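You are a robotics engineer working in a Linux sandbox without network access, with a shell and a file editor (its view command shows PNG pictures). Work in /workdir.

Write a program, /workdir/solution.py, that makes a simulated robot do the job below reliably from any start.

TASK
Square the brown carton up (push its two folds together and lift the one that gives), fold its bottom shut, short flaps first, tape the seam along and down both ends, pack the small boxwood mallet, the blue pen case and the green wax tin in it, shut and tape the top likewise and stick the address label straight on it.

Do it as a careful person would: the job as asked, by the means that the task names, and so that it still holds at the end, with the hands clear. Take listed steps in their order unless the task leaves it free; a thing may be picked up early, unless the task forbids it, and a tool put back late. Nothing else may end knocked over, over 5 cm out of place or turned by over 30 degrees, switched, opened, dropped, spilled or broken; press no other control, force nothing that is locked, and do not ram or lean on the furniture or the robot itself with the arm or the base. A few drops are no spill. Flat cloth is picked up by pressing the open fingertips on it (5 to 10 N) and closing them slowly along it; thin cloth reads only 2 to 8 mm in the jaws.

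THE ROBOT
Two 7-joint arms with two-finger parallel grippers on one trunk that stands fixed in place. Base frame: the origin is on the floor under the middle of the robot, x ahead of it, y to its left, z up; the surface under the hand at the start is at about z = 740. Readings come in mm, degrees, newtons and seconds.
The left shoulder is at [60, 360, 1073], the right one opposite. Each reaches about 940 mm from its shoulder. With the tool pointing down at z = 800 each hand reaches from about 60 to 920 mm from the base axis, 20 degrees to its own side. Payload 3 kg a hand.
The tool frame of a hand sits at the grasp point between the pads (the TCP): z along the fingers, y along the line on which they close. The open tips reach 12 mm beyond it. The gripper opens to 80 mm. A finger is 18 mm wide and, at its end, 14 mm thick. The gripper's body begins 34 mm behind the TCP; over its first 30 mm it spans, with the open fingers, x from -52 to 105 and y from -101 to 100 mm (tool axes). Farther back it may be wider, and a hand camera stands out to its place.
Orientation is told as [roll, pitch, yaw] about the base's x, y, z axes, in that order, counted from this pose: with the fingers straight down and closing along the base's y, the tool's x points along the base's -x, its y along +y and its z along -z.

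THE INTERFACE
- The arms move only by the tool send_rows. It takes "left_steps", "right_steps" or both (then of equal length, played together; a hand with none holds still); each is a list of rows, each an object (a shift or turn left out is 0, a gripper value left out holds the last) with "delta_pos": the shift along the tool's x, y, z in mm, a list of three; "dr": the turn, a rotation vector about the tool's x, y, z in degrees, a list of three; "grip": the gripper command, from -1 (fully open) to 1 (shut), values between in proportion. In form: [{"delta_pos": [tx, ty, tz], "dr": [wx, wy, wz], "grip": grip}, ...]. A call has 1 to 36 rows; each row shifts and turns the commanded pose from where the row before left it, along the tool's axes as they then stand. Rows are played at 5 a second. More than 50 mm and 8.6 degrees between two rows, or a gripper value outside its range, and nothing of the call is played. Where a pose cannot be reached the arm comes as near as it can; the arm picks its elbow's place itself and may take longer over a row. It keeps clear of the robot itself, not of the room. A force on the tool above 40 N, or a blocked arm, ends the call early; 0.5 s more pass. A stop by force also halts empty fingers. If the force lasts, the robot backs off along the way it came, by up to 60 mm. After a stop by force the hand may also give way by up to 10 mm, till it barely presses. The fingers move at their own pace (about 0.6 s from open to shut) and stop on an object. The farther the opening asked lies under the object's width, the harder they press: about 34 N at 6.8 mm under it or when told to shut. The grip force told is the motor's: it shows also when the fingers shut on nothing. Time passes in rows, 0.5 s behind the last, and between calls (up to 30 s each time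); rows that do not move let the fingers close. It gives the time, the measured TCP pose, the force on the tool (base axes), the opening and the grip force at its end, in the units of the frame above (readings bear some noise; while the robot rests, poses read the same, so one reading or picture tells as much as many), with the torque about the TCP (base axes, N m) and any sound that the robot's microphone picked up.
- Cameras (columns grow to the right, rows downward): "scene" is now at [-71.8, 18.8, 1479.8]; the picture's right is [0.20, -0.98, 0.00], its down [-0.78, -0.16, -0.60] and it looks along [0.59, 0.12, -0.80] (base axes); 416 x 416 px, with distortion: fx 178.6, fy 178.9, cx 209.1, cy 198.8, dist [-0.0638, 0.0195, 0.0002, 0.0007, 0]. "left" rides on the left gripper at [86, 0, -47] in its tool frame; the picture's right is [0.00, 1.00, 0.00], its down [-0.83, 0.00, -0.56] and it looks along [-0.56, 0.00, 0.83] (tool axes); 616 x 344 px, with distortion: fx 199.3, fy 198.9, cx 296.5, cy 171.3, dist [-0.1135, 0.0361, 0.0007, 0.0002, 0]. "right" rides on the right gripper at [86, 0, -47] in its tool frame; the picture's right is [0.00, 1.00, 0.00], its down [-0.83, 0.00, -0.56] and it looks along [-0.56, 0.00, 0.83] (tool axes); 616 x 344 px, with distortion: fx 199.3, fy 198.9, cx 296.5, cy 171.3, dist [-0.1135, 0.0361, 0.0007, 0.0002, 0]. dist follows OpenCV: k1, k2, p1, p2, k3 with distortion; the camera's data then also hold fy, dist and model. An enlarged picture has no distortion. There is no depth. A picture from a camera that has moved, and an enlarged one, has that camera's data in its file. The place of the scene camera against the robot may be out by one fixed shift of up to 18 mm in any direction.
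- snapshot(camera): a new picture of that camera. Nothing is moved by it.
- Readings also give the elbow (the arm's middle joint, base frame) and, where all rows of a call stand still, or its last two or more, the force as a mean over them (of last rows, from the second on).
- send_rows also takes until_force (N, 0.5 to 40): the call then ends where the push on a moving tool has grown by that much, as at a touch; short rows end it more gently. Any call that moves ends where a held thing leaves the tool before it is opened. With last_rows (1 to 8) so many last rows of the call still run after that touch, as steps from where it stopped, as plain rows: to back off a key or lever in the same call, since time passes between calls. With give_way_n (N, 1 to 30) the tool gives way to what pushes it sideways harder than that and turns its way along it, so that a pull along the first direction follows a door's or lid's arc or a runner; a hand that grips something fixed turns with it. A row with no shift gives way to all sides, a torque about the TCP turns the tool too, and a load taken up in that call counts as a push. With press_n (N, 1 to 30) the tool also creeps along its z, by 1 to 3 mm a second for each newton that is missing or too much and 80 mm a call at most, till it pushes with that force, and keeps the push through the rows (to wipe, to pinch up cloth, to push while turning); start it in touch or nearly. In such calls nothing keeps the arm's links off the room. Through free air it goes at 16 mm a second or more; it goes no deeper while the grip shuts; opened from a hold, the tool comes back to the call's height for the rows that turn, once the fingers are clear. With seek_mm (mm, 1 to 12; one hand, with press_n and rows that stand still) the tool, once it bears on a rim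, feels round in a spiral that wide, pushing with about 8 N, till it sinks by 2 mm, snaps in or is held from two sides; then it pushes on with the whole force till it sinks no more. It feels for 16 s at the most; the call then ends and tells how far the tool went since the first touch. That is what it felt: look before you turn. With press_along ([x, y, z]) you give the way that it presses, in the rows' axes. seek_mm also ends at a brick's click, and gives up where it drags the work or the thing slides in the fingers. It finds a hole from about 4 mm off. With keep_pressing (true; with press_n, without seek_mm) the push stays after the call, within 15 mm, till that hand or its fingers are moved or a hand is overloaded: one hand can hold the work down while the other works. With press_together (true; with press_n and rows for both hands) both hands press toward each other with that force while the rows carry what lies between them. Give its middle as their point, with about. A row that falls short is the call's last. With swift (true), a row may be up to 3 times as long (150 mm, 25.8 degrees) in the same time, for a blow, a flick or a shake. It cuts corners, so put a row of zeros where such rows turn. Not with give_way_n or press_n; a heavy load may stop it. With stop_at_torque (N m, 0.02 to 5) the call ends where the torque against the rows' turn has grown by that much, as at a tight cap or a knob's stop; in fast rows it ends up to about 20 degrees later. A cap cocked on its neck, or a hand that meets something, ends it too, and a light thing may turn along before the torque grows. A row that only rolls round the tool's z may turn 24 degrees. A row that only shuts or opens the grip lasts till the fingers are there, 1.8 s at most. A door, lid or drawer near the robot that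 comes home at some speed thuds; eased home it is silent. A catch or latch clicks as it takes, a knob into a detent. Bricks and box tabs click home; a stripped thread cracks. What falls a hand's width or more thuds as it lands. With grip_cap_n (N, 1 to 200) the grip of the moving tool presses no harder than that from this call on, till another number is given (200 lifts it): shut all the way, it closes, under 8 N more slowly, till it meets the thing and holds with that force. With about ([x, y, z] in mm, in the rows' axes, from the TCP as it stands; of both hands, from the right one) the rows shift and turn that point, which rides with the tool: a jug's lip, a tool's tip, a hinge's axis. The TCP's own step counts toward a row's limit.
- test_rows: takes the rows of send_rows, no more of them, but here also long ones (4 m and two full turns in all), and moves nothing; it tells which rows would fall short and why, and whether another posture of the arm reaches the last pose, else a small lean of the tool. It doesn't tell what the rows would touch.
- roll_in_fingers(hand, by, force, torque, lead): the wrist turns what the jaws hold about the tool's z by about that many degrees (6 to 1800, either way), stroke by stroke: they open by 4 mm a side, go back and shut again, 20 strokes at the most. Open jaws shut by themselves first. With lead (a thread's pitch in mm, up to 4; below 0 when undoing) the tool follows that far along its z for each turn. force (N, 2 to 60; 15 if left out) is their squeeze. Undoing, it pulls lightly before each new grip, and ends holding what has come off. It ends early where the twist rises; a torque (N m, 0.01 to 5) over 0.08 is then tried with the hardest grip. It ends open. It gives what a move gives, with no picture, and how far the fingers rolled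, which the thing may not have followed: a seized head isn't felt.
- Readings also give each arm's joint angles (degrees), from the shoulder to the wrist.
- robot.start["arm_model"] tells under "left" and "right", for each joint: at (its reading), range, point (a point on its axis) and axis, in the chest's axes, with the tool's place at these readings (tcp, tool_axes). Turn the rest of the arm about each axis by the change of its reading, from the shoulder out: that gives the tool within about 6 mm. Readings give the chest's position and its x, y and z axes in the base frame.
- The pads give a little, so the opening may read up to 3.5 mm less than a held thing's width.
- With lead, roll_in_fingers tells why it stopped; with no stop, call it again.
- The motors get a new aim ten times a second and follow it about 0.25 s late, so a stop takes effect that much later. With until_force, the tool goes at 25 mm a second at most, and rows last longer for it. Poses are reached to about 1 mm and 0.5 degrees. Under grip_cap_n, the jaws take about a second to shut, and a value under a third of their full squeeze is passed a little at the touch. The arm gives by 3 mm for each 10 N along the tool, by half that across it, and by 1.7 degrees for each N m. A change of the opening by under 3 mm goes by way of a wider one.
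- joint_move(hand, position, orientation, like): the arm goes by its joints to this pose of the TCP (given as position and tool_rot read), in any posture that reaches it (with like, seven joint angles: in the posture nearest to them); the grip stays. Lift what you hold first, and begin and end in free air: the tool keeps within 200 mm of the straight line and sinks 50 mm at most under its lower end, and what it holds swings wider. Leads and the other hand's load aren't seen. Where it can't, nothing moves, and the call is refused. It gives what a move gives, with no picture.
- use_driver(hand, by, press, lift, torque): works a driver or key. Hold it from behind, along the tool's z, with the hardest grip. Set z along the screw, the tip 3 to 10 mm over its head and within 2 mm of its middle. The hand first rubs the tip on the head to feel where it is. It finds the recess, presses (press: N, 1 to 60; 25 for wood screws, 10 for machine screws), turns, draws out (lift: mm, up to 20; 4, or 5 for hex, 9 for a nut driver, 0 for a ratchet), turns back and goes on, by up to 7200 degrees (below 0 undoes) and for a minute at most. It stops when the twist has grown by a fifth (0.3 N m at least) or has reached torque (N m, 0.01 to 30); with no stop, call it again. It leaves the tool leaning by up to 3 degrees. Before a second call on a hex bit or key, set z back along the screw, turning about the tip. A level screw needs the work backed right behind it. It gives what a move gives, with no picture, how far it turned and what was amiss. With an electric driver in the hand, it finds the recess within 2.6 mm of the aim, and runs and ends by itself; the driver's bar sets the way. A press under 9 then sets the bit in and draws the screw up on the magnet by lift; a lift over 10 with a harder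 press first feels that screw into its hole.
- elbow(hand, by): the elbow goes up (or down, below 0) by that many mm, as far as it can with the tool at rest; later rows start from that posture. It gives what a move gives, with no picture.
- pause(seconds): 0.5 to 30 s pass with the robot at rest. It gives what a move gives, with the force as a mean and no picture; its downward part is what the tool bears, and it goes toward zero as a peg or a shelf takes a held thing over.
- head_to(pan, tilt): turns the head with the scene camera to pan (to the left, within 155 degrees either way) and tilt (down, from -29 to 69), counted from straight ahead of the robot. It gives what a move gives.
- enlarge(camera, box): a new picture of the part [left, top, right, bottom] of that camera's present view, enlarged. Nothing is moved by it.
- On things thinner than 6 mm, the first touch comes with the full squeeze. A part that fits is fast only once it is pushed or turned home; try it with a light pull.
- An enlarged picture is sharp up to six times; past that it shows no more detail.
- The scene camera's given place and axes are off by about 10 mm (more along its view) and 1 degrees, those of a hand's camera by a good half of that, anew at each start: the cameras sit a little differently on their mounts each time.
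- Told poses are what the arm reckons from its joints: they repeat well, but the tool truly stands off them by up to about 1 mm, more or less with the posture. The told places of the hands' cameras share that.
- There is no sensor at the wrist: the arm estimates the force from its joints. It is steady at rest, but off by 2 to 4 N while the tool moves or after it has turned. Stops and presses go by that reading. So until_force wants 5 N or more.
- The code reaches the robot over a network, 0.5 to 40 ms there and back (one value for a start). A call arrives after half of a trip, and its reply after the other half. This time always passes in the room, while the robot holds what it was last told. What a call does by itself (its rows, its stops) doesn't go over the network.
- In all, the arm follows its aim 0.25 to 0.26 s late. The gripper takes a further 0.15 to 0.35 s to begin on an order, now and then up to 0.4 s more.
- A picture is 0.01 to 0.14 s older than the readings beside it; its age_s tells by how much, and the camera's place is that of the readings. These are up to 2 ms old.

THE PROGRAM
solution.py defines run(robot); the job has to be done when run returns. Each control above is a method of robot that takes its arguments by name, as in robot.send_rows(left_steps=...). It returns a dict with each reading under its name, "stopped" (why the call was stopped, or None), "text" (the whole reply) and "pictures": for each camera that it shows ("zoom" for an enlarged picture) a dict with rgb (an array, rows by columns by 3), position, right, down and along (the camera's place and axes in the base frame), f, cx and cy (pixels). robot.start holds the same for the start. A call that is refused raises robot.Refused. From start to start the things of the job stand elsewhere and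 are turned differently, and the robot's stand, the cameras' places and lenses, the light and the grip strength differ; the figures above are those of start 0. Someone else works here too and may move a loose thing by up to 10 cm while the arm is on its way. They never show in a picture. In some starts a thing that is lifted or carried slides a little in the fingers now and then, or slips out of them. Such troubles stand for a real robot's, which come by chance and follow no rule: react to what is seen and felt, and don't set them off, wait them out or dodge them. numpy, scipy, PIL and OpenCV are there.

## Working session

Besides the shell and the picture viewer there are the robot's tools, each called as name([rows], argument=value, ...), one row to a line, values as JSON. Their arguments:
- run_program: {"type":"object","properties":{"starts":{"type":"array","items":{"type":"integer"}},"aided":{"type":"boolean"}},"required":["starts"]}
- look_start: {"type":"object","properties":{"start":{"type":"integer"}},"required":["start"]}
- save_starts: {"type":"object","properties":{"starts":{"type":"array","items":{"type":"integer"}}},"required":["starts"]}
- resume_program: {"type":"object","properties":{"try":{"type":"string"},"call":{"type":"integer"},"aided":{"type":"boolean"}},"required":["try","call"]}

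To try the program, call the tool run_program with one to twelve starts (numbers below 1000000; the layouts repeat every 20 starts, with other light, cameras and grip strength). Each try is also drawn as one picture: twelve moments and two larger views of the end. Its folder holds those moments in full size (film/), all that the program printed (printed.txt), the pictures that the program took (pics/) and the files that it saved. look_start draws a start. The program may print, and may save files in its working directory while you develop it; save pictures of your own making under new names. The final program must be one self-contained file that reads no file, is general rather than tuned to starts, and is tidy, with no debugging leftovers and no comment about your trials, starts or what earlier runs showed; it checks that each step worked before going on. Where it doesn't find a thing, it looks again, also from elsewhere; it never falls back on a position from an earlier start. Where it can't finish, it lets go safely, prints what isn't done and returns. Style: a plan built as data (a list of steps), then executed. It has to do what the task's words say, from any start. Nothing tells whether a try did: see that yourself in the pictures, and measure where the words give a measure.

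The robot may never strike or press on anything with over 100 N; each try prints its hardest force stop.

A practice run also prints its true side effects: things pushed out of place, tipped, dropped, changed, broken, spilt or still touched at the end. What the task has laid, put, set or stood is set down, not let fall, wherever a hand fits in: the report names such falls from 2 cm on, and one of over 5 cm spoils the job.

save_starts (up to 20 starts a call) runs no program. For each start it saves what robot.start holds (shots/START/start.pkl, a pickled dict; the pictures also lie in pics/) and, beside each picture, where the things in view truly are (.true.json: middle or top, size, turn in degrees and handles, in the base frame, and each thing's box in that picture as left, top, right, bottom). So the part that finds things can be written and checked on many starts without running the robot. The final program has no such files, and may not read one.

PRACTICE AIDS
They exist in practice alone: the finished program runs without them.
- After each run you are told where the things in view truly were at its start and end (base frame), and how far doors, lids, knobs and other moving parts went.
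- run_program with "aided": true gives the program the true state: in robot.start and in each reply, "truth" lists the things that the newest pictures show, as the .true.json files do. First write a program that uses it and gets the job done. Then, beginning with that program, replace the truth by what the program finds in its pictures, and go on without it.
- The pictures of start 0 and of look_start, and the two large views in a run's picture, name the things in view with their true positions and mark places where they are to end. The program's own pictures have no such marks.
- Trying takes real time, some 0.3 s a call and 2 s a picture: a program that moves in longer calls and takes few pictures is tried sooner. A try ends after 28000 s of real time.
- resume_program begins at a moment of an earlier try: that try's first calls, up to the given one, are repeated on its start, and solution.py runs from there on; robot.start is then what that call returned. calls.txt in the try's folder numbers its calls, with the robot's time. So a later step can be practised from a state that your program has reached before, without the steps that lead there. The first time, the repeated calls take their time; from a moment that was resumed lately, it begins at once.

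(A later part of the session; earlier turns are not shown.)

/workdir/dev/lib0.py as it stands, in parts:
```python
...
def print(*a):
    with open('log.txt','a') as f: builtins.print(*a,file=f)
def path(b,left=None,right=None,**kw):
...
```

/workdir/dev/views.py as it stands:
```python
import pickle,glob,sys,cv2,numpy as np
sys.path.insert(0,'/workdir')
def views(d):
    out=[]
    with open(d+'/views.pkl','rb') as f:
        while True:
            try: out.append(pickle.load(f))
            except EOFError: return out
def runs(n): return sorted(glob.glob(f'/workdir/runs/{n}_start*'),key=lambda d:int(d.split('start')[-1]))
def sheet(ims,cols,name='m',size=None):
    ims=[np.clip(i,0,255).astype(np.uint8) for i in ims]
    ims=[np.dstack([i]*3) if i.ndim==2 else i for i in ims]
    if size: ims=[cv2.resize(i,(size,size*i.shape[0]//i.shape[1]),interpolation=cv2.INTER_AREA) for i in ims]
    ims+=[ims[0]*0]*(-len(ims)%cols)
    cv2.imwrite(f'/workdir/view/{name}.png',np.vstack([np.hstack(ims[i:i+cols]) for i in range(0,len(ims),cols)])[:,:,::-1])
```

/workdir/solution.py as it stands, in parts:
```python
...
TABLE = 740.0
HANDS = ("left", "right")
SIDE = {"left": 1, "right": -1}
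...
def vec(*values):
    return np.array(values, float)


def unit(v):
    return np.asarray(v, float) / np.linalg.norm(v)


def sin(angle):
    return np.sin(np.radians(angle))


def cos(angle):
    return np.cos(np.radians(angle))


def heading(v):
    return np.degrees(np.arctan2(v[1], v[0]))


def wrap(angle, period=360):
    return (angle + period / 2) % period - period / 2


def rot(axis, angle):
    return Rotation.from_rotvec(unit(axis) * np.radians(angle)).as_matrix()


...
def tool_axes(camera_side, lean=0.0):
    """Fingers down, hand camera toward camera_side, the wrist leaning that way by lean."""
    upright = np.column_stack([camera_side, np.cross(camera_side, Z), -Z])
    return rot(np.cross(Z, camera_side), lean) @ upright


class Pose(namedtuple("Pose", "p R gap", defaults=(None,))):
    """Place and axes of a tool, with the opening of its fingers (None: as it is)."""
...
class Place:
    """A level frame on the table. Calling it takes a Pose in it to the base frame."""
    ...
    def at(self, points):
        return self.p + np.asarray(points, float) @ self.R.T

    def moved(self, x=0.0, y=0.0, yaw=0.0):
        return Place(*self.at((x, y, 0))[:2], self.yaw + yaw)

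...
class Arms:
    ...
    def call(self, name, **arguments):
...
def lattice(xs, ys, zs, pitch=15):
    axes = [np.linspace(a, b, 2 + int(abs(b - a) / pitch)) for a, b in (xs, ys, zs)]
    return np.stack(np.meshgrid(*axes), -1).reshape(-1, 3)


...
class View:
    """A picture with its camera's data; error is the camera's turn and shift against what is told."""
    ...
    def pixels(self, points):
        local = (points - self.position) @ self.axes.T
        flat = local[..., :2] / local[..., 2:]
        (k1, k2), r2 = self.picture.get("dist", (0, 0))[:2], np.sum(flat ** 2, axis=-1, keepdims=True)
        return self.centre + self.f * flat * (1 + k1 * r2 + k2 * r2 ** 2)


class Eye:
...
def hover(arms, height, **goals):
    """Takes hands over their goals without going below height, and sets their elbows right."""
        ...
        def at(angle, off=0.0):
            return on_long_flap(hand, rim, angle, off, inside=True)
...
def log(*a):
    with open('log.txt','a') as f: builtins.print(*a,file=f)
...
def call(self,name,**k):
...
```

View /workdir/view/m.png

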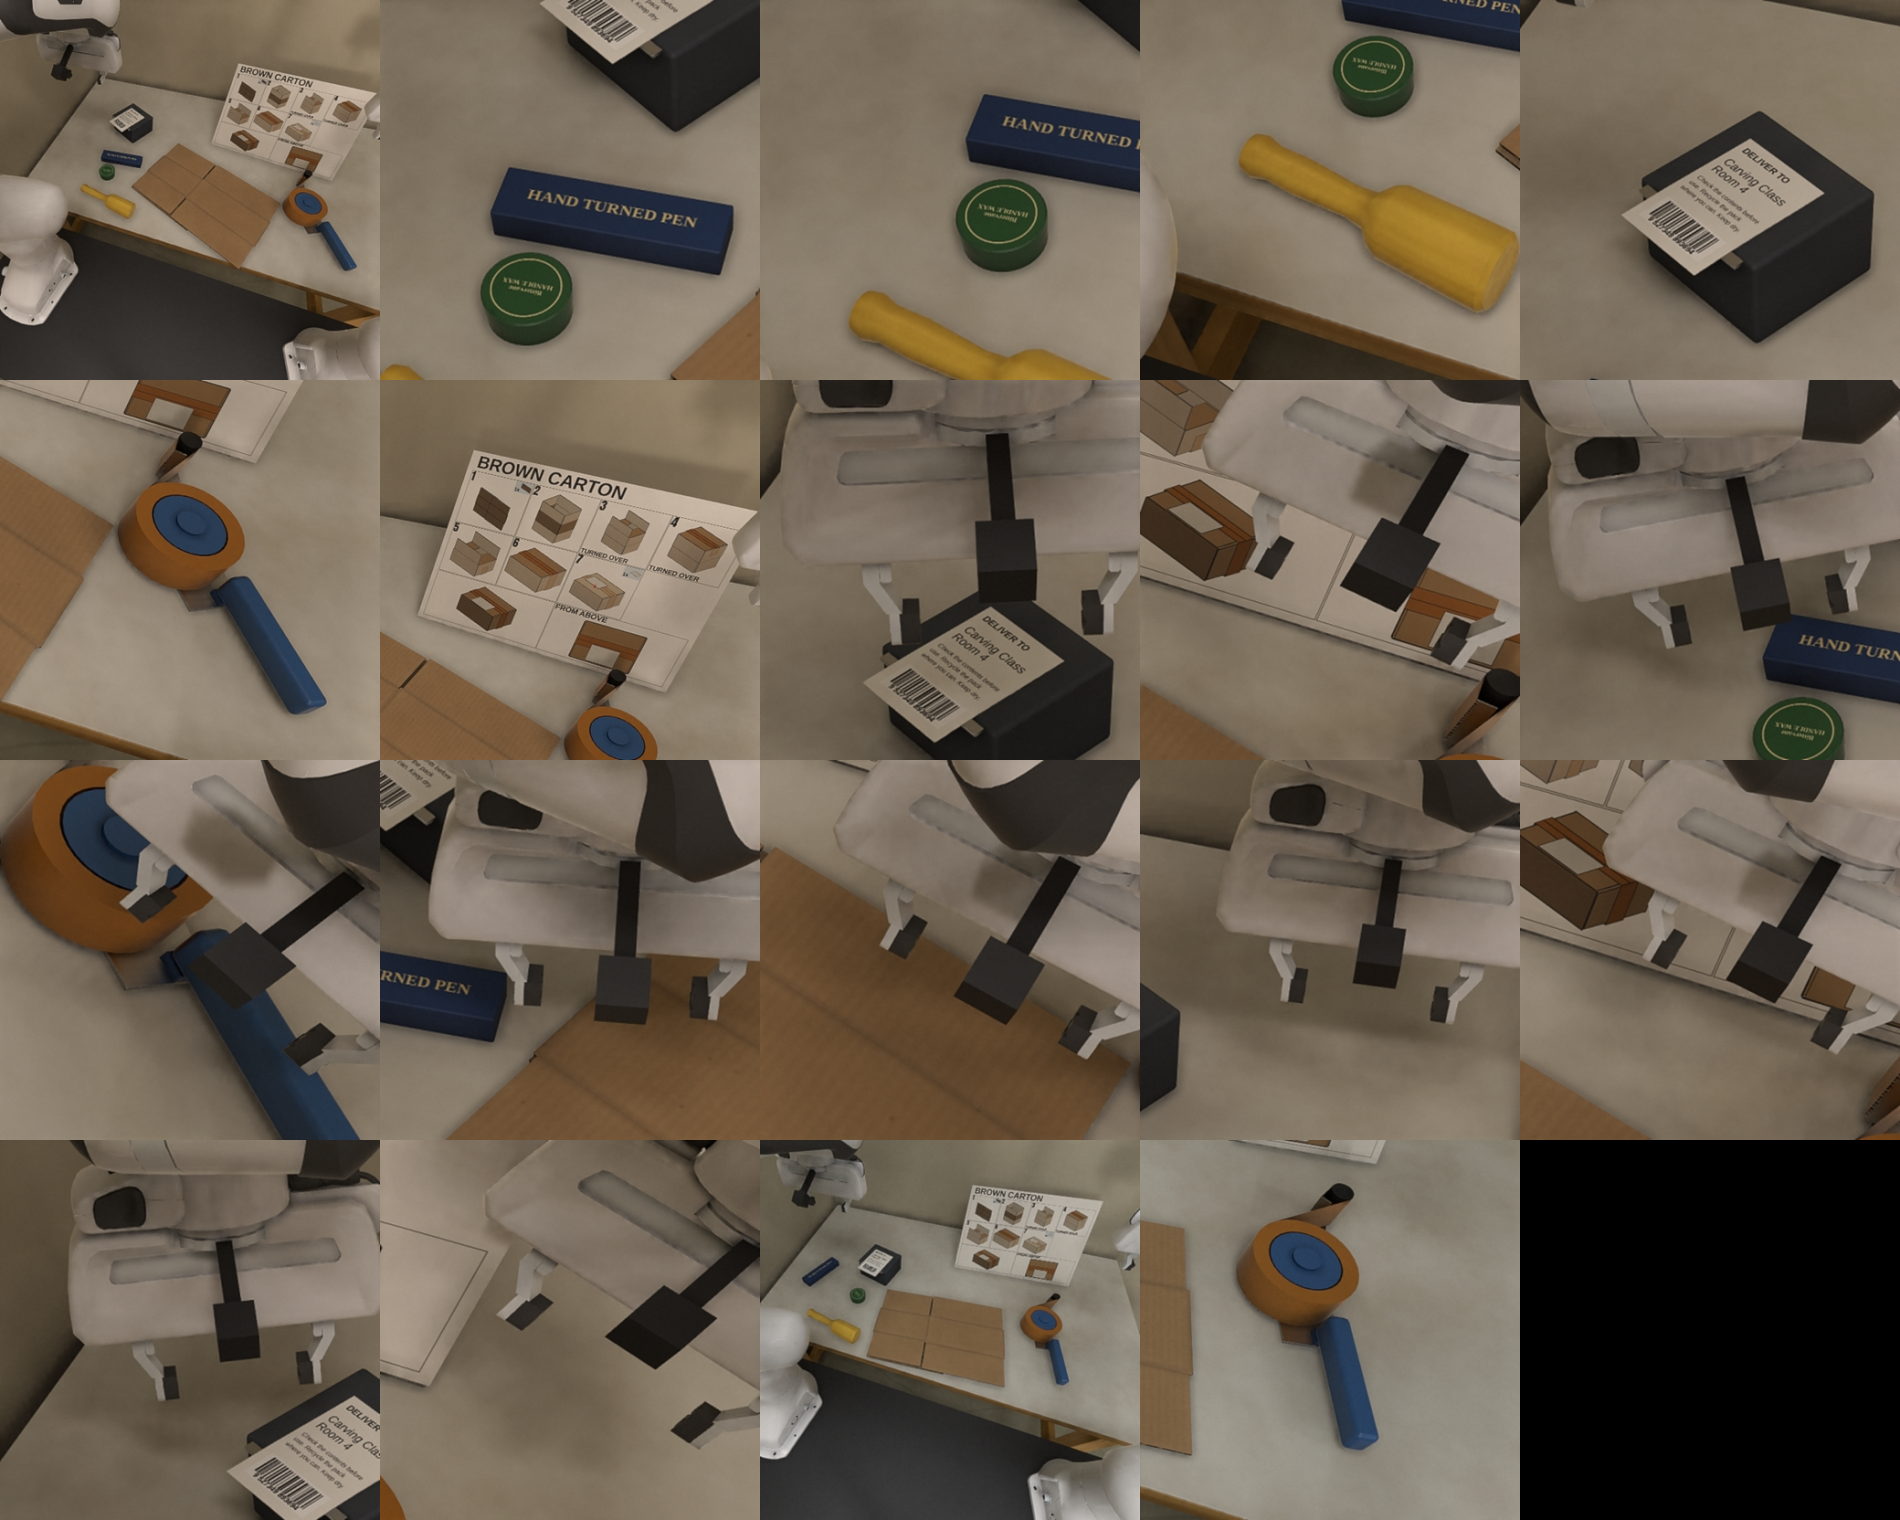

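```bash
cd /workdir && python3 - <<'E'
import sys; sys.path.insert(0,'dev')
from views import *
from solution import *
ims=[]
for d in('runs/051_start2',):
    x=[x for x in views(d) if x['tag']=='leaflet'][0]; v=View(x['picture']); t=x['truth']['leaflet']; print(t)
    P=Place(*t['centre'][:2],t['yaw']+90); up=vec(sin(28),0,cos(28))
    U,W=np.meshgrid(np.arange(250,-250,-.5),np.arange(180,-180,-.5))
    pts=P.at(U[...,None]*Y+W[...,None]*up+133*Z); q=v.pixels(pts).astype(np.float32)
    ims.append(cv2.remap(v.rgb,q[...,0],q[...,1],cv2.INTER_CUBIC)*1.5)
sheet(ims,1)
E
```

```text
Traceback (most recent call last):
  File "<stdin>", line 6, in <module>
IndexError: list index out of range
```

View /workdir/view/m.png

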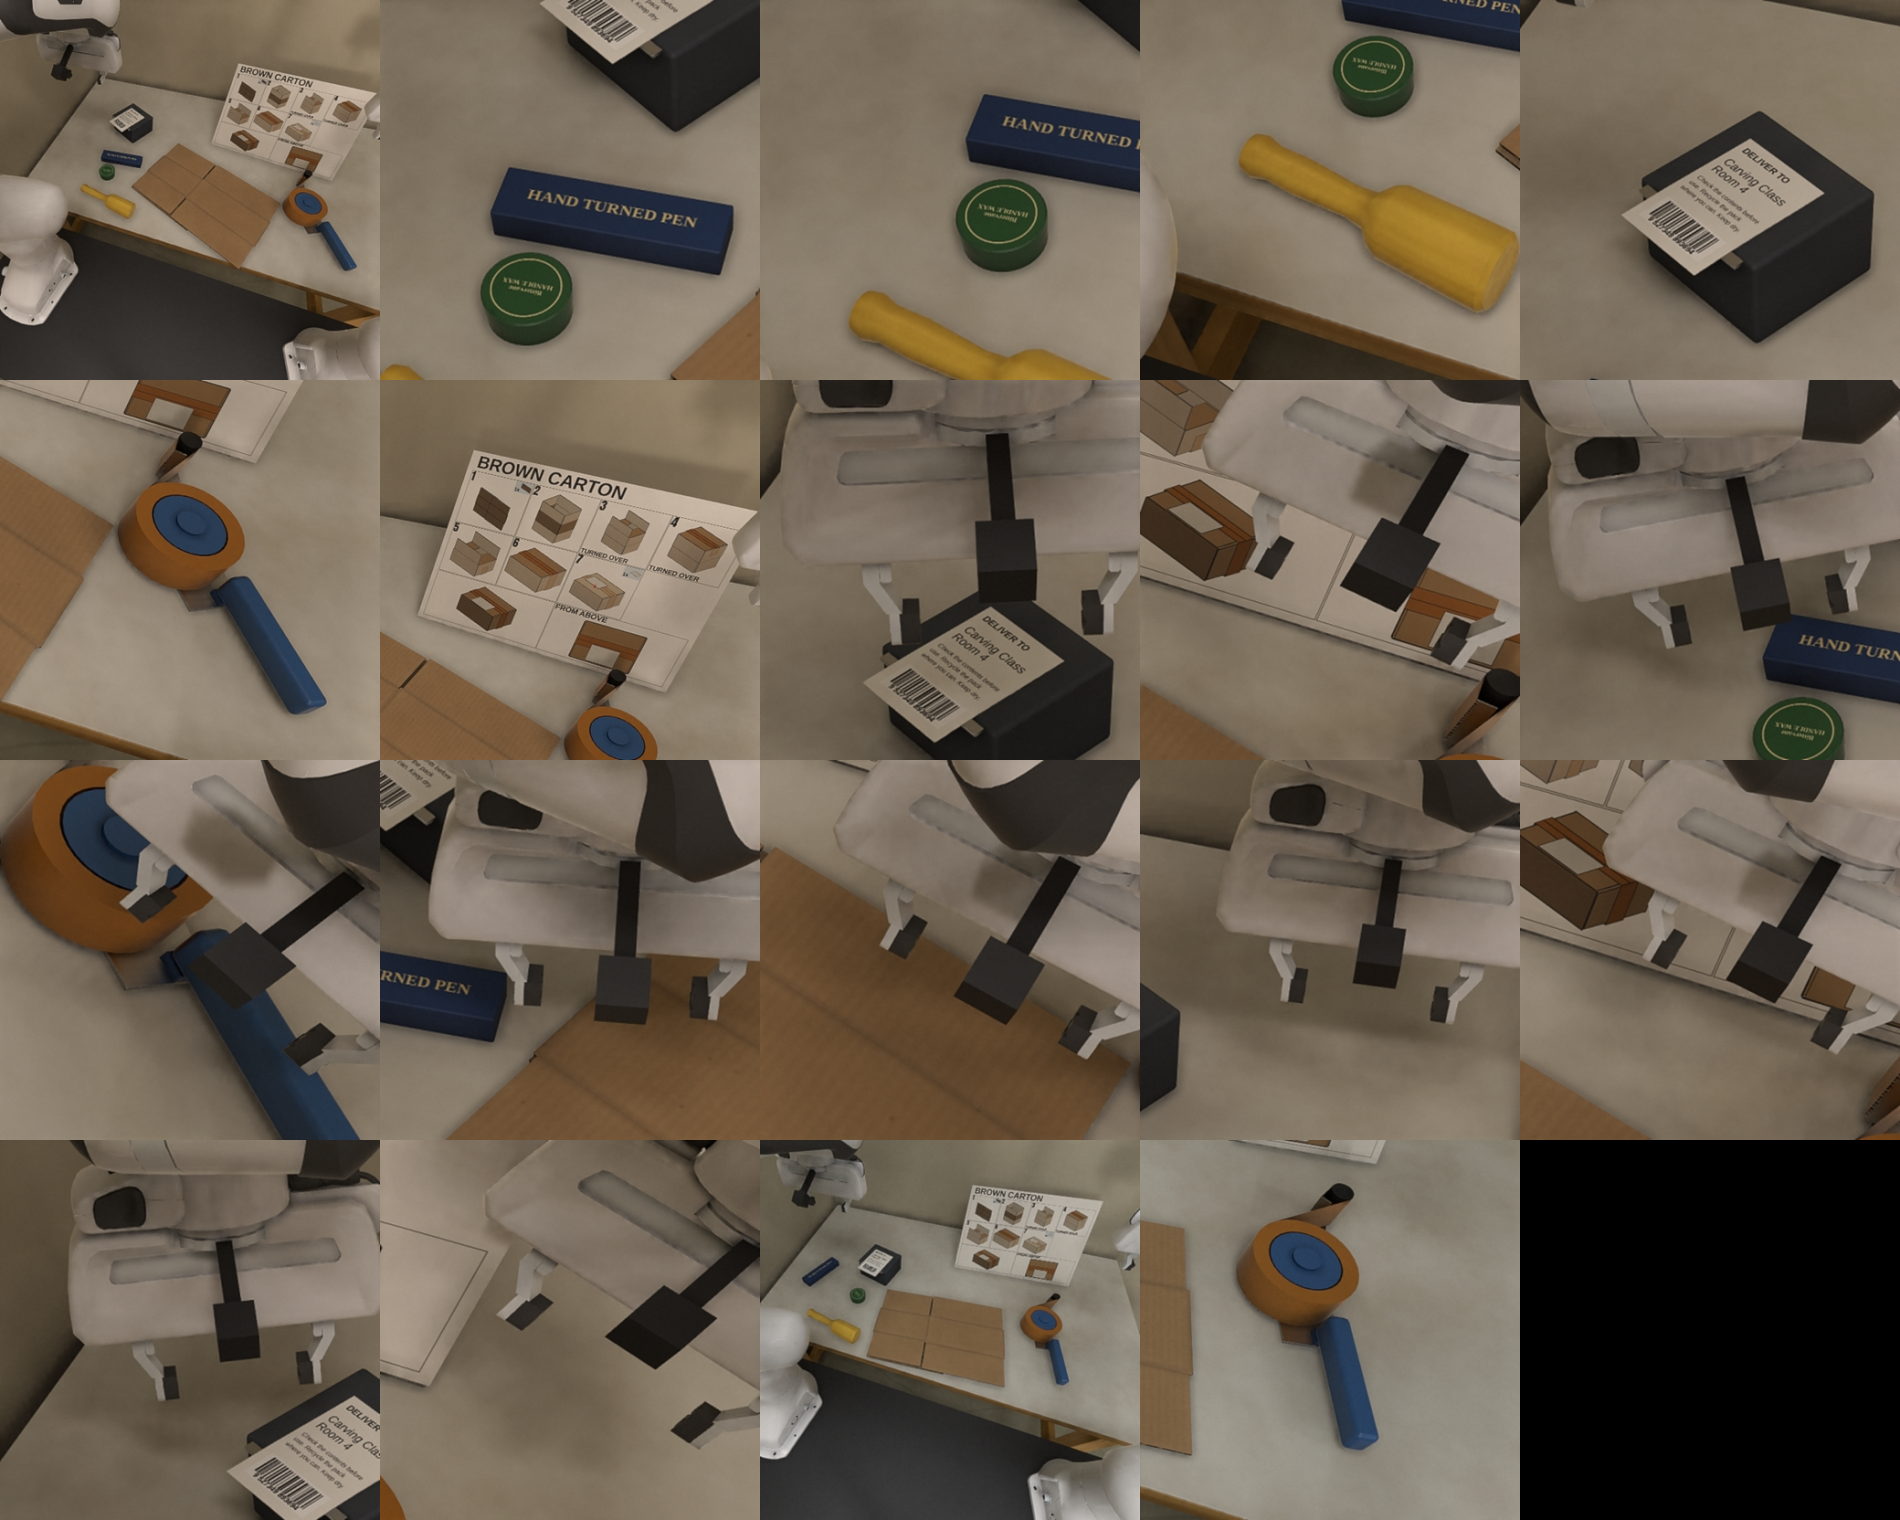

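```bash
cd /workdir && rm view/m.png; python3 - <<'E'
import sys; sys.path.insert(0,'dev')
from views import *
from solution import *
ims=[]
for d in runs('051'):
  for x in views(d):
   if x['tag']=='leaflet':
    v=View(x['picture']); t=x['truth']['leaflet']; print(d,t)
    P=Place(*t['centre'][:2],t['yaw']+90); up=vec(sin(28),0,cos(28))
    U,W=np.meshgrid(np.arange(250,-250,-.7),np.arange(180,-180,-.7))
    pts=P.at(U[...,None]*Y+W[...,None]*up+133*Z); q=v.pixels(pts).astype(np.float32)
    ims.append(cv2.remap(v.rgb,q[...,0],q[...,1],cv2.INTER_CUBIC)*1.2)
sheet(ims[:2],2)
E
```

```text
/workdir/runs/051_start8 {'name': 'leaflet', 'centre': [725.0, -233.0, 873.0], 'size': [420.0, 193.0, 265.0], 'yaw': -96.0, 'tilt': 0, 'foot_top_z': [740.0, 1005.0]}
```

View /workdir/view/m.png

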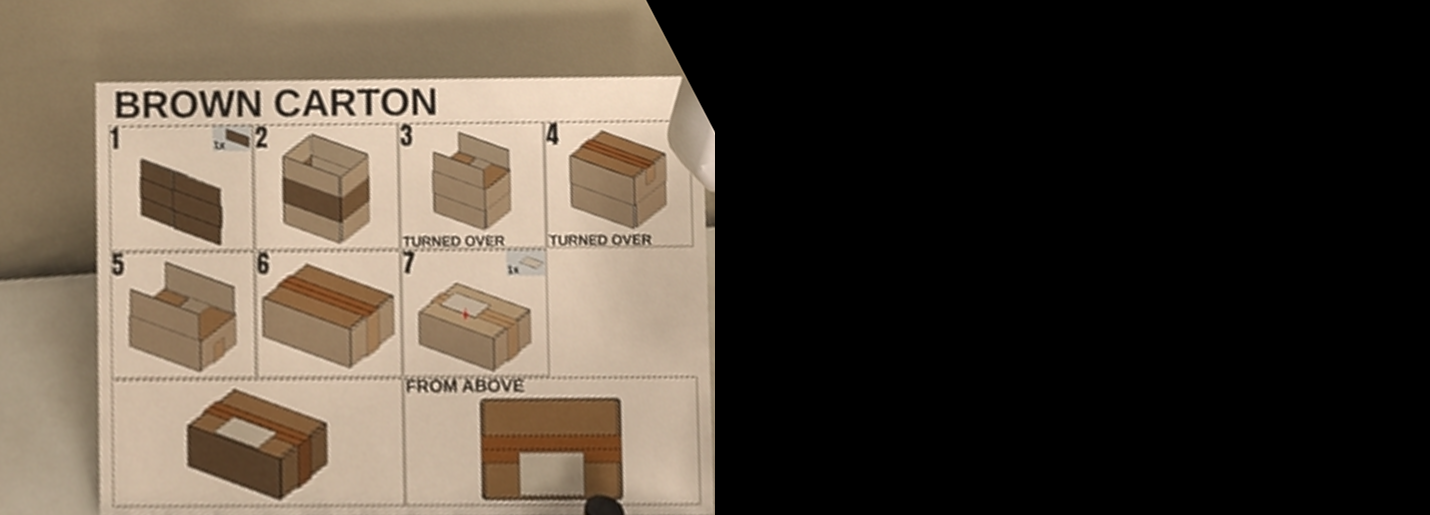

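```bash
cd /workdir; python3 - <<'E'
import sys,json; sys.path.insert(0,'dev')
from views import *
from solution import *
np.set_printoptions(precision=2,suppress=True,linewidth=200)
def f(c): c=np.log(c+4); return vec(c[0]-c[1],c[2]-c[1],c[1])
for d in runs('051'):
    V={x['tag']:x for x in views(d)}; t={}
    for x in V.values(): t.update(x['truth'])
    v=View(V['all']['picture'])
    q=v.pixels(lattice((420,850),(-450,450),(TABLE,TABLE),20)).astype(int).clip(0,415); w=np.median(v.rgb[q[:,1],q[:,0]],axis=0)
    s=f"{d[-2:]} {w} "
    for n in V:
        if n in('all','left','right','leaflet'): continue
        im=V[n]['picture']['rgb'].astype(np.float32); px=np.log(cv2.GaussianBlur(im,(0,0),1)[::3,::3].reshape(-1,3)+4)
        F=np.c_[px[:,0]-px[:,1],px[:,2]-px[:,1],px[:,1]]-f(w)
        _,l,c=cv2.kmeans((F*(1,1,.35)).astype(np.float32),5,None,(3,20,.01),3,cv2.KMEANS_PP_CENTERS)
        s+=f"\n   {n[-8:]:8s} "+' '.join(f"{F[l.ravel()==k].mean(0)}{(l==k).mean()*100:.0f}" for k in np.argsort(-np.bincount(l.ravel())))
    print(s)
print({k:(v['size'],v.get('foot_top_z')) for k,v in t.items() if 'size' in v})
E
```

```text
t0 [155. 142. 118.] 
   n carton [-0.01  0.02  0.12]37 [ 0.19 -0.26 -0.29]31 [-0.04  0.11 -0.99]20 [ 0.01 -0.11 -0.66]10 [ 0.17 -0.81  0.03]1
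   pen case [-0.01  0.02  0.03]73 [-0.06  0.11 -1.12]8 [-0.27  0.48 -1.07]8 [ 0.17 -0.81  0.01]7 [-0.38 -0.29 -0.58]3
    wax tin [-0.01  0.02  0.07]67 [ 0.17 -0.82  0.01]10 [-0.24  0.43 -1.08]9 [ 0.17 -0.24 -0.25]9 [-0.37 -0.29 -0.59]4
   d mallet [-0.    0.01  0.09]62 [ 0.01 -0.05 -1.02]13 [ 0.17 -0.82  0.01]11 [ 0.25 -0.53 -0.86]11 [-0.38 -0.3  -0.56]3
   l feeder [ 0.   -0.   -0.07]40 [-0.01  0.03  0.12]36 [-0.06  0.12 -1.06]13 [-0.27  0.48 -1.08]8 [ 0.19 -0.23 -0.29]3
   tape gun [-0.    0.02  0.1 ]68 [ 0.2  -0.25 -0.36]13 [ 0.34 -0.6  -0.69]7 [ 0.04 -0.07 -0.62]6 [-0.38  0.42 -0.78]6
t2 [129. 123. 110.] 
   n carton [-0.01  0.02  0.09]34 [ 0.18 -0.24 -0.28]32 [-0.03  0.1  -1.08]20 [ 0.   -0.11 -0.65]11 [ 0.21 -0.64 -0.32]3
   pen case [-0.01 -0.   -0.06]64 [ 0.01 -0.05 -0.31]22 [-0.29  0.48 -1.26]6 [-0.01  0.   -0.97]5 [-0.35 -0.31 -0.64]3
    wax tin [-0.01  0.01 -0.  ]63 [ 0.18 -0.24 -0.3 ]16 [-0.13  0.21 -1.18]12 [ 0.18 -0.83 -0.08]6 [-0.37 -0.29 -0.65]3
   d mallet [-0.01  0.    0.02]67 [ 0.08 -0.17 -0.94]13 [ 0.18 -0.82 -0.09]10 [ 0.25 -0.56 -0.86]7 [-0.37 -0.29 -0.65]3
   l feeder [-0.01  0.02  0.07]45 [-0.   -0.01 -0.14]32 [-0.07  0.11 -1.12]11 [ 0.18 -0.24 -0.32]9 [-0.36 -0.29 -0.65]3
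   tape gun [-0.01  0.01  0.09]79 [ 0.19 -0.24 -0.32]10 [-0.41  0.44 -0.71]5 [ 0.36 -0.63 -0.57]4 [ 0.05 -0.03 -0.89]2
t8 [129. 116.  99.] 
   pen case [-0.01  0.01  0.03]73 [-0.07  0.11 -1.13]10 [-0.28  0.48 -1.09]10 [-0.41 -0.33 -0.62]4 [ 0.18 -0.3  -0.21]3
    wax tin [-0.01 -0.    0.02]81 [-0.27  0.47 -1.13]7 [ 0.17 -0.83 -0.04]6 [-0.42 -0.33 -0.64]4 [-0.07  0.12 -1.1 ]2
   d mallet [-0.01  0.    0.06]66 [ 0.17 -0.85 -0.  ]11 [-0.09 -0.22 -0.98]10 [ 0.25 -0.56 -0.79]9 [-0.25  0.45 -1.16]4
   l feeder [-0.01 -0.01  0.01]56 [ 0.01 -0.03 -0.15]16 [-0.06  0.11 -1.14]15 [-0.02  0.04  0.22]10 [ 0.01 -0.02 -0.6 ]3
   tape gun [-0.01  0.01  0.13]71 [ 0.19 -0.26 -0.29]13 [-0.39  0.43 -0.73]6 [ 0.36 -0.62 -0.57]6 [ 0.04 -0.07 -0.61]5
10 [144. 141. 123.] 
   pen case [-0.03  0.03  0.04]57 [ 0.16 -0.22 -0.32]21 [-0.17  0.04 -1.1 ]11 [ 0.17 -0.8  -0.05]6 [-0.33  0.51 -1.04]5
    wax tin [-0.02  0.02 -0.07]78 [ 0.17 -0.78 -0.16]10 [-0.33  0.51 -1.1 ]5 [-0.07  0.09 -1.33]4 [-0.4  -0.28 -0.77]3
   d mallet [-0.02  0.02 -0.05]56 [-0.02 -0.16 -1.12]21 [ 0.24 -0.53 -0.86]12 [ 0.17 -0.8  -0.14]10 [-0.31  0.5  -1.13]2
   tape gun [-0.02  0.03  0.04]68 [ 0.17 -0.23 -0.45]17 [ 0.34 -0.59 -0.71]6 [-0.41  0.44 -0.9 ]5 [ 0.02 -0.04 -0.89]4
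14 [152. 130. 103.] 
   n carton [-0.01  0.02  0.09]43 [ 0.02 -0.12 -0.79]27 [ 0.18 -0.24 -0.34]23 [ 0.23 -0.64 -0.37]4 [-0.12  0.24 -1.12]3
   pen case [-0.01  0.01 -0.06]78 [ 0.18 -0.83 -0.11]9 [-0.05  0.1  -1.27]5 [-0.3   0.52 -1.09]5 [-0.19  0.4  -1.27]3
    wax tin [-0.01  0.02  0.01]60 [-0.13  0.01 -1.1 ]12 [ 0.17 -0.24 -0.34]10 [ 0.18 -0.84 -0.08]10 [-0.26  0.47 -1.15]7
   d mallet [-0.    0.01 -0.01]61 [-0.02 -0.18 -0.95]13 [ 0.26 -0.56 -0.77]10 [ 0.18 -0.84 -0.08]9 [-0.25  0.46 -1.16]7
   tape gun [-0.01  0.02  0.09]74 [ 0.19 -0.25 -0.43]14 [-0.37  0.42 -0.82]5 [ 0.36 -0.64 -0.63]5 [ 0.03  0.03 -0.94]2
19 [142. 131. 113.] 
   n carton [-0.02  0.03  0.13]37 [-0.   -0.09 -0.63]29 [ 0.17 -0.23 -0.31]26 [-0.11  0.2  -1.08]5 [ 0.21 -0.61 -0.35]4
   pen case [-0.01  0.01  0.01]83 [-0.3   0.49 -1.17]6 [ 0.17 -0.78 -0.03]5 [-0.09  0.15 -0.98]3 [-0.39 -0.28 -0.65]3
    wax tin [-0.02  0.03  0.04]77 [ 0.17 -0.8  -0.05]10 [-0.27  0.45 -1.16]7 [ 0.12 -0.23 -0.32]3 [-0.39 -0.27 -0.64]3
   d mallet [-0.02  0.02  0.06]55 [ 0.04 -0.16 -1.12]18 [ 0.24 -0.53 -0.8 ]15 [ 0.17 -0.81 -0.05]9 [-0.39 -0.27 -0.64]3
   tape gun [-0.02  0.02  0.08]77 [ 0.18 -0.23 -0.43]8 [ 0.31 -0.58 -0.65]7 [-0.4   0.43 -0.84]5 [ 0.02 -0.04 -0.81]3
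{'brown carton': ([240.0, 101.0, 4.0], [740.0, 743.0]), 'small boxwood mallet': ([54.0, 54.0, 195.0], [732.0, 798.0]), 'inside': ([228.0, 158.0], None), 'blue pen case': ([150.0, 40.0, 24.0], [740.0, 764.0]), 'green wax tin': ([56.0, 56.0, 24.0], [740.0, 764.0]), 'address label': ([76.0, 114.0, 0.0], [814.0, 816.0]), 'blue tape gun': ([307.0, 125.0, 58.0], [740.0, 798.0]), 'label feeder': ([120.0, 118.0, 75.0], [740.0, 815.0]), 'leaflet': ([420.0, 193.0, 265.0], [740.0, 1005.0])}
```

```bash
cd /workdir && cat > src/b2_see.py <<'E'


# ---------------------------------------------------------------- seeing

def cuboid(xs, ys, zs):
    return np.array([(x, y, z) for x in xs for y in ys for z in zs], float)


def rings(axis, centre, *sections):
    """Circles round an axis; a section is (way along the axis, radius)."""
    spokes = np.array([rot(axis, angle) @ Y for angle in range(0, 360, 12)])
    return np.vstack([vec(*centre) + way * axis + radius * spokes for way, radius in sections])


def on_leaflet(*points):
    return np.array([(up * sin(LEAFLET_LEAN), y, up * cos(LEAFLET_LEAN)) for y, up in points])


# Hues are log(red / green) and log(blue / green), less those of the table.
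HUES = {"card": (0.18, -0.24), "tape": (0.35, -0.62), "yellow": (0.17, -0.82), "green": (-0.39, -0.29),
        "navy": (-0.29, 0.49), "blue": (-0.40, 0.43)}

# How a thing looks: its colour, the point that shows in the middle of its patch, and its convex parts.
Look = namedtuple("Look", "colour middle parts")
LOOKS = {
    "flat carton": Look("card", (0, 0, 7), [cuboid((-136, 136), (-206, 206), (0, 11))]),
    "gun": Look("blue", (35.5, 9.5, 54), [rings(Z, (35.5, 9.5, 0), (54, 37)), cuboid((-152, -22), (-26, -8), (13, 45))]),
    "feeder": Look("dark", (35, 0, 30), [cuboid((-28, 85), (-60, 60), (0, 74))]),
    "pen case": Look("navy", (0, 0, 12), [cuboid((-75, 75), (-20, 20), (0, 24))]),
    "tin": Look("green", (0, 0, 12), [rings(Z, (0, 0, 0), (0, 27.5), (24, 27.5))]),
    "mallet": Look("yellow", (-20, 0, 25), [rings(X, (0, 0, 25), (-97, 24), (-92, 27), (-22, 24), (-8, 13)),
                                            rings(X, (0, 0, 25), (-10, 12), (85, 12)), rings(X, (0, 0, 25), (80, 12), (90, 14), (97, 11))]),
}
LEAFLET_LEAN=30


def drawn(parts, shape):
    """The pixels that convex parts cover."""
    canvas = np.zeros(shape, np.uint8)
    for part in parts:
        cv2.fillConvexPoly(canvas, cv2.convexHull(np.round(16 * part).astype(np.int32)), 1, shift=4)
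    return canvas


def sample(image, pixels):
    return ndimage.map_coordinates(image, np.moveaxis(pixels, -1, 0)[::-1], order=1, mode="nearest", output=float)


def outline_of(parts, shape):
    """Points along the outline of convex parts, as weights of the parts' corners, and the normals there."""
    corners, weights, normals, first = np.vstack(parts), [], [], 0
    for part in parts:
        hull = first + cv2.convexHull(part.astype(np.float32), returnPoints=False).ravel()
        first += len(part)
        for a, b in zip(hull, np.roll(hull, -1)):
            side = corners[b] - corners[a]
            count = 1 + int(np.linalg.norm(side) / 4)
            weights.append(np.zeros((count, len(corners))))
            weights[-1][:, b] = (np.arange(count) + 0.5) / count
            weights[-1][:, a] = 1 - weights[-1][:, b]
            normals += [unit((side[1], -side[0]))] * count
    weights, normals = np.vstack(weights), np.array(normals)
    outer = sample(drawn(parts, shape), weights @ corners + 2.5 * normals) < 0.5
    return weights[outer], normals[outer]


def fit_outline(mask, project, values, reaches=(16, 10, 6, 4, 3)):
    """Changes values till the outline of the parts project(values) lies on the edges of mask.

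    Returns them and the share of the outline that does.
    """
    values = vec(*values)
    for reach in reaches:
        weights, normals = outline_of(project(values), mask.shape)
        points, steps = weights @ np.vstack(project(values)), np.arange(-reach, reach + 0.1, 0.25)
        line = points[:, None] + steps[:, None] * normals[:, None]
        edge = sum(sample(mask, line - way * normals[:, None]) - sample(mask, line + way * normals[:, None])
                   for way in (0.5, 1.5, 2.5)) / 3
        best = np.argmax(edge * (1 - 0.3 * np.abs(steps) / max(reach, 8)), axis=1)
        seen = edge[np.arange(len(best)), best] > 0.4
        if seen.sum() < 10:
            return values, 0.0
        slopes = np.array([np.sum((weights @ np.vstack(project(values + change)) - points) * normals, axis=1)
                           for change in np.eye(len(values))]).T
        fit = optimize.least_squares(lambda change: np.r_[slopes[seen] @ change - steps[best[seen]], 0.2 * change],
                                     np.zeros(len(values)), loss="cauchy", f_scale=reach / 4)
        values = values + fit.x
    return values, np.sum(np.abs(fit.fun[:seen.sum()]) < 2.5) / len(seen)


class View:
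    """A picture with its camera's data; error is the camera's turn and shift against what is told."""

    def __init__(self, picture, error, table_colour=(1, 1, 1)):
        self.picture, self.shape = picture, picture["rgb"].shape[:2]
        self.position = vec(*picture["position"]) + error[3:]
        self.axes = Rotation.from_rotvec(error[:3], degrees=True).apply([picture[k] for k in ("right", "down", "along")])
        self.f, self.centre = vec(picture["f"], picture.get("fy", picture["f"])), vec(picture["cx"], picture["cy"])
        self.rgb = cv2.GaussianBlur(picture["rgb"].astype(np.float32), (0, 0), 0.7) + 4
        logs = np.log(self.rgb / table_colour)
        self.light, self.hue = logs[..., 1], logs[..., ::2] - logs[..., 1:2]

    def pixels(self, points):
        local = (points - self.position) @ self.axes.T
        flat = local[..., :2] / local[..., 2:]
        (k1, k2), r2 = self.picture.get("dist", (0, 0))[:2], np.sum(flat ** 2, axis=-1, keepdims=True)
        return self.centre + self.f * flat * (1 + k1 * r2 + k2 * r2 ** 2)

    def point(self, pixel, height):
        ray = np.r_[(pixel - self.centre) / self.f, 1] @ self.axes
        return self.position + ray * (TABLE + height - self.position[2]) / ray[2]

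    def mask(self, colour):
        """How much each pixel has that colour, from 0 to 1."""
        if colour in HUES:
            off = np.linalg.norm(self.hue - HUES[colour], axis=-1) / np.linalg.norm(HUES[colour])
            return np.clip(1.5 - (4 if colour in ("tape", "yellow") else 2) * off, 0, 1)
        if colour == "taped card":
            along, across = np.moveaxis(self.hue @ rot(Z, heading(HUES["card"]) - 3)[:2, :2], -1, 0)
            return np.clip((along - 1.5 * np.abs(across)) / 0.14 - 0.5, 0, 1)
        grey = np.clip(3 - 8 * np.linalg.norm(self.hue, axis=-1), 0, 1)
        dark = np.clip(0.5 - (self.light + 0.6) / 0.6, 0, 1)
        return grey * (dark if colour == "dark" else 1 - dark)

    def fit(self, look, guess):
        """The Place near guess where a thing of that look stands, and the share of its outline that is seen."""
        values, share = fit_outline(self.mask(look.colour), lambda v: [self.pixels(Place(*v).at(part)) for part in look.parts],
                                    (guess.x, guess.y, guess.yaw))
        return Place(*values), share

    def candidates(self, look):
        """Places where a thing of that look may stand, the likeliest first."""
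        mask = cv2.morphologyEx(np.uint8(self.mask(look.colour) > 0.5), cv2.MORPH_OPEN, np.ones((3, 3)))
        _, patches, sizes, middles = cv2.connectedComponentsWithStats(cv2.morphologyEx(mask, cv2.MORPH_CLOSE, np.ones((5, 5))))

        def match(place):
            inside = drawn([self.pixels(place.at(part)) for part in look.parts], self.shape)
            around = cv2.dilate(inside, np.ones((7, 7)))
            return np.sum(mask & inside) / (1 + np.sum(mask & around | inside))

        places = []
        for patch in 1 + np.argsort(-sizes[1:, cv2.CC_STAT_AREA])[:12]:
            x, y, _ = self.point(middles[patch], look.middle[2])
            if 150 < x < 1100 and abs(y) < 700:
                places.append(max((Place(x, y, yaw).moved(-look.middle[0], -look.middle[1]) for yaw in range(-180, 180, 10)), key=match))
        return sorted((place for place in places if match(place) > 0.35), key=match, reverse=True)


class Eye:
    """The scene camera."""

    def __init__(self, arms):
        self.arms, self.error = arms, np.zeros(6)
        self.wide = arms.call("snapshot", camera="scene")["pictures"]["scene"]

    def look(self, points, margin=40):
        """An enlarged view of the points with about margin round them."""
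        view = View(self.wide, self.error)
        pixels = view.pixels(np.vstack([points + margin * way for way in (X, -X, Y, -Y)]))
        size = view.rgb.shape[0]
        side = int(np.clip(np.ptp(pixels, axis=0).max(), size / 8, size))
        corner = np.clip((pixels.min(axis=0) + pixels.max(axis=0) - side) / 2, 0, size - side).astype(int)
        reply = self.arms.call("enlarge", camera="scene", box=[*corner.tolist(), *(corner + side).tolist()])
        return View(reply["pictures"]["zoom"], self.error)


def table_colour(view):
    """The colour of the lighter half of what lies in the middle of the work space."""
    column, row = np.clip(view.pixels(lattice((420, 820), (-480, 480), (TABLE, TABLE))), 0, view.shape[0] - 1).astype(int).T
    colours = view.rgb[row, column]
    return np.median(colours[colours[:, 2] > np.percentile(colours[:, 2], 35)], axis=0)


def park(arms):
    hover(arms, 380, **{hand: Pose(vec(420, SIDE[hand] * 350, TABLE + 380), tool_axes(-X), 80) for hand in HANDS})
E
dev/mk
cat >> dev/views.py <<'E'
from solution import *
NAMES={'pen case':('blue pen case',0),'tin':('green wax tin',0),'mallet':('small boxwood mallet',90),'feeder':('address label',90),'gun':('blue tape gun',0)}
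TAGS={'blue pen case':'pen case','green wax tin':'tin','small boxwood mallet':'mallet','label feeder':'feeder','blue tape gun':'gun','brown carton':'flat carton'}
def places(t):
    o={k:Place(*t[n]['centre'][:2],t[n]['yaw']+d) for k,(n,d) in NAMES.items() if n in t}
    if 'inside' in t: o['flat carton']=Place(*t['inside']['top'][:2],t['inside']['yaw']+90).moved(45,-85)
    if 'brown carton' in t: o['flat carton']=Place(*t['brown carton']['centre'][:2],t['brown carton']['yaw']+90).moved(0,-85)
    if 'leaflet' in t: o['leaflet']=Place(*t['leaflet']['centre'][:2],t['leaflet']['yaw']+90).moved(-96.5)
    return o
def overlay(v,parts,k=1,im=None):
    im=cv2.resize(v.picture['rgb'],None,fx=k,fy=k,interpolation=cv2.INTER_CUBIC) if im is None else im
    P=[v.pixels(p) for p in parts]; w,n=outline_of(P,v.shape)
    for p in w@np.vstack(P): cv2.circle(im,tuple(np.round((p+.5)*k-.5).astype(int).tolist()),1,(255,0,0),-1)
    return im
np.set_printoptions(precision=2,suppress=True,linewidth=200)
E
cat > /tmp/t.py <<'E'
import sys,time; sys.path.insert(0,'dev')
from views import *
ims=[]; E={}
for d in runs('051'):
    V=views(d); t={}
    for x in V: t.update(x['truth'])
    P=places(t); z=np.zeros(6); w=table_colour(View(V[0]['picture'],z)); err=z
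    for it in range(2):
        A=View(V[0]['picture'],err,w); obs=[]; s=d[-2:]
        for n in LOOKS:
            t0=time.time(); c=A.candidates(LOOKS[n]); k=int(np.argmin([np.linalg.norm(p.p-P[n].p) for p in c]))
            x=[x for x in V if TAGS.get(x['tag'])==n]; v=View(x[0]['picture'],err,w) if x else A
            p,sh=v.fit(LOOKS[n],c[k] if n!='feeder' else Place(c[k].x,c[k].y,c[k].yaw).moved(29,0,90*round((P[n].yaw-c[k].yaw)/90)).moved(-29))
            s+=f" | {n[:4]} {k}/{len(c)} {P[n].inside(Pose(p.p,p.R)).p[:2].round(1)} {wrap(p.yaw-P[n].yaw,180):.1f} {sh:.2f}"
            obs.append((v,v.pixels(p.at(LOOKS[n].middle)),P[n].at(LOOKS[n].middle)))
            if it and d.endswith('t2'): ims.append(overlay(v,[p.at(q) for q in LOOKS[n].parts],1.5))
        if it==0: err=optimize.least_squares(lambda e:np.r_[np.concatenate([(View(v.picture,e).pixels(Q)-q)*900/v.f for v,q,Q in obs]),e/(2,2,2,30,30,30)],z).x
    print(s,err); E[d]=(err,w)
pickle.dump(E,open('/tmp/E.pkl','wb')); sheet(ims,3)
E
rm -f view/m.png; time python3 /tmp/t.py
```

```text
t0 | flat 0/1 [ 2.2 -6.1] 0.9 0.87 | gun 0/2 [2.  0.8] 0.6 0.67 | feed 0/1 [ 3.2 -1.3] 1.9 0.68 | pen  0/3 [0.1 0.9] 0.1 0.55 | tin 0/1 [ 2.5 -1.3] -42.1 0.57 | mall 0/1 [2.1 1.1] 0.9 0.67 [  1.4    0.87   0.44  10.35 -17.34  -7.91]
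t2 | flat 0/1 [0.5 0. ] 0.2 0.77 | gun 0/2 [ 0.1 -0.9] 1.0 0.90 | feed 0/1 [-4.2 -0.2] 0.1 0.55 | pen  1/3 [-0.3 -0.4] 0.1 0.60 | tin 0/1 [-2.4 -0.3] -16.9 0.63 | mall 0/1 [-1.7  0.2] 1.2 0.62 [-0.42  1.29 -1.33 17.43  2.39 11.24]
t8 | flat 0/1 [ 1.9 -2.7] 1.3 0.97 | gun 0/2 [-4.   2.4] 2.0 0.66 | feed 0/1 [ 18.4 -25. ] 45.0 0.19 | pen  0/3 [-6.7  2.1] -0.2 0.87 | tin 0/1 [ 8.2 -0.7] -87.0 0.79 | mall 0/1 [6.  3.5] 1.6 0.85 [  4.45   0.77   2.26   2.96 -53.41  39.56]
10 | flat 0/1 [1.8 1.3] 0.4 0.98 | gun 0/2 [0.2 0.7] -0.3 0.75 | feed 0/1 [1.5 0.8] 2.9 0.94 | pen  0/2 [0.3 1.4] 0.4 0.76 | tin 0/1 [ 0.5 -1.1] 26.2 0.68 | mall 0/1 [2.6 0.4] 2.1 0.70 [ 0.27  0.34 -0.47  0.51 -0.87 -7.61]
14 | flat 0/1 [0.2 4.7] 0.9 0.88 | gun 0/2 [-0.5 -0. ] -0.5 0.84 | feed 0/1 [-0.4 -0.7] 1.5 1.00 | pen  0/3 [-0.9  0.1] 1.7 0.50 | tin 0/1 [-5.3  1. ] -90.0 0.50 | mall 0/1 [11.6  0.7] 1.8 0.60 [ -2.21  -1.    -0.79 -12.39  65.33   5.22]
19 | flat 0/1 [ 2.3 -0.2] 1.3 0.86 | gun 0/3 [0.3 2.3] -0.6 0.75 | feed 0/1 [ 3.2 -0.2] 1.9 1.00 | pen  0/3 [ 0.2 -0.1] 0.3 0.49 | tin 0/1 [-0.9 -1.2] 8.8 0.62 | mall 0/1 [4.1 0.4] 1.6 0.61 [  0.8    0.52  -0.4  -10.92  -7.99  -7.87]
real	0m21.876s
user	0m19.366s
sys	0m2.620s
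```

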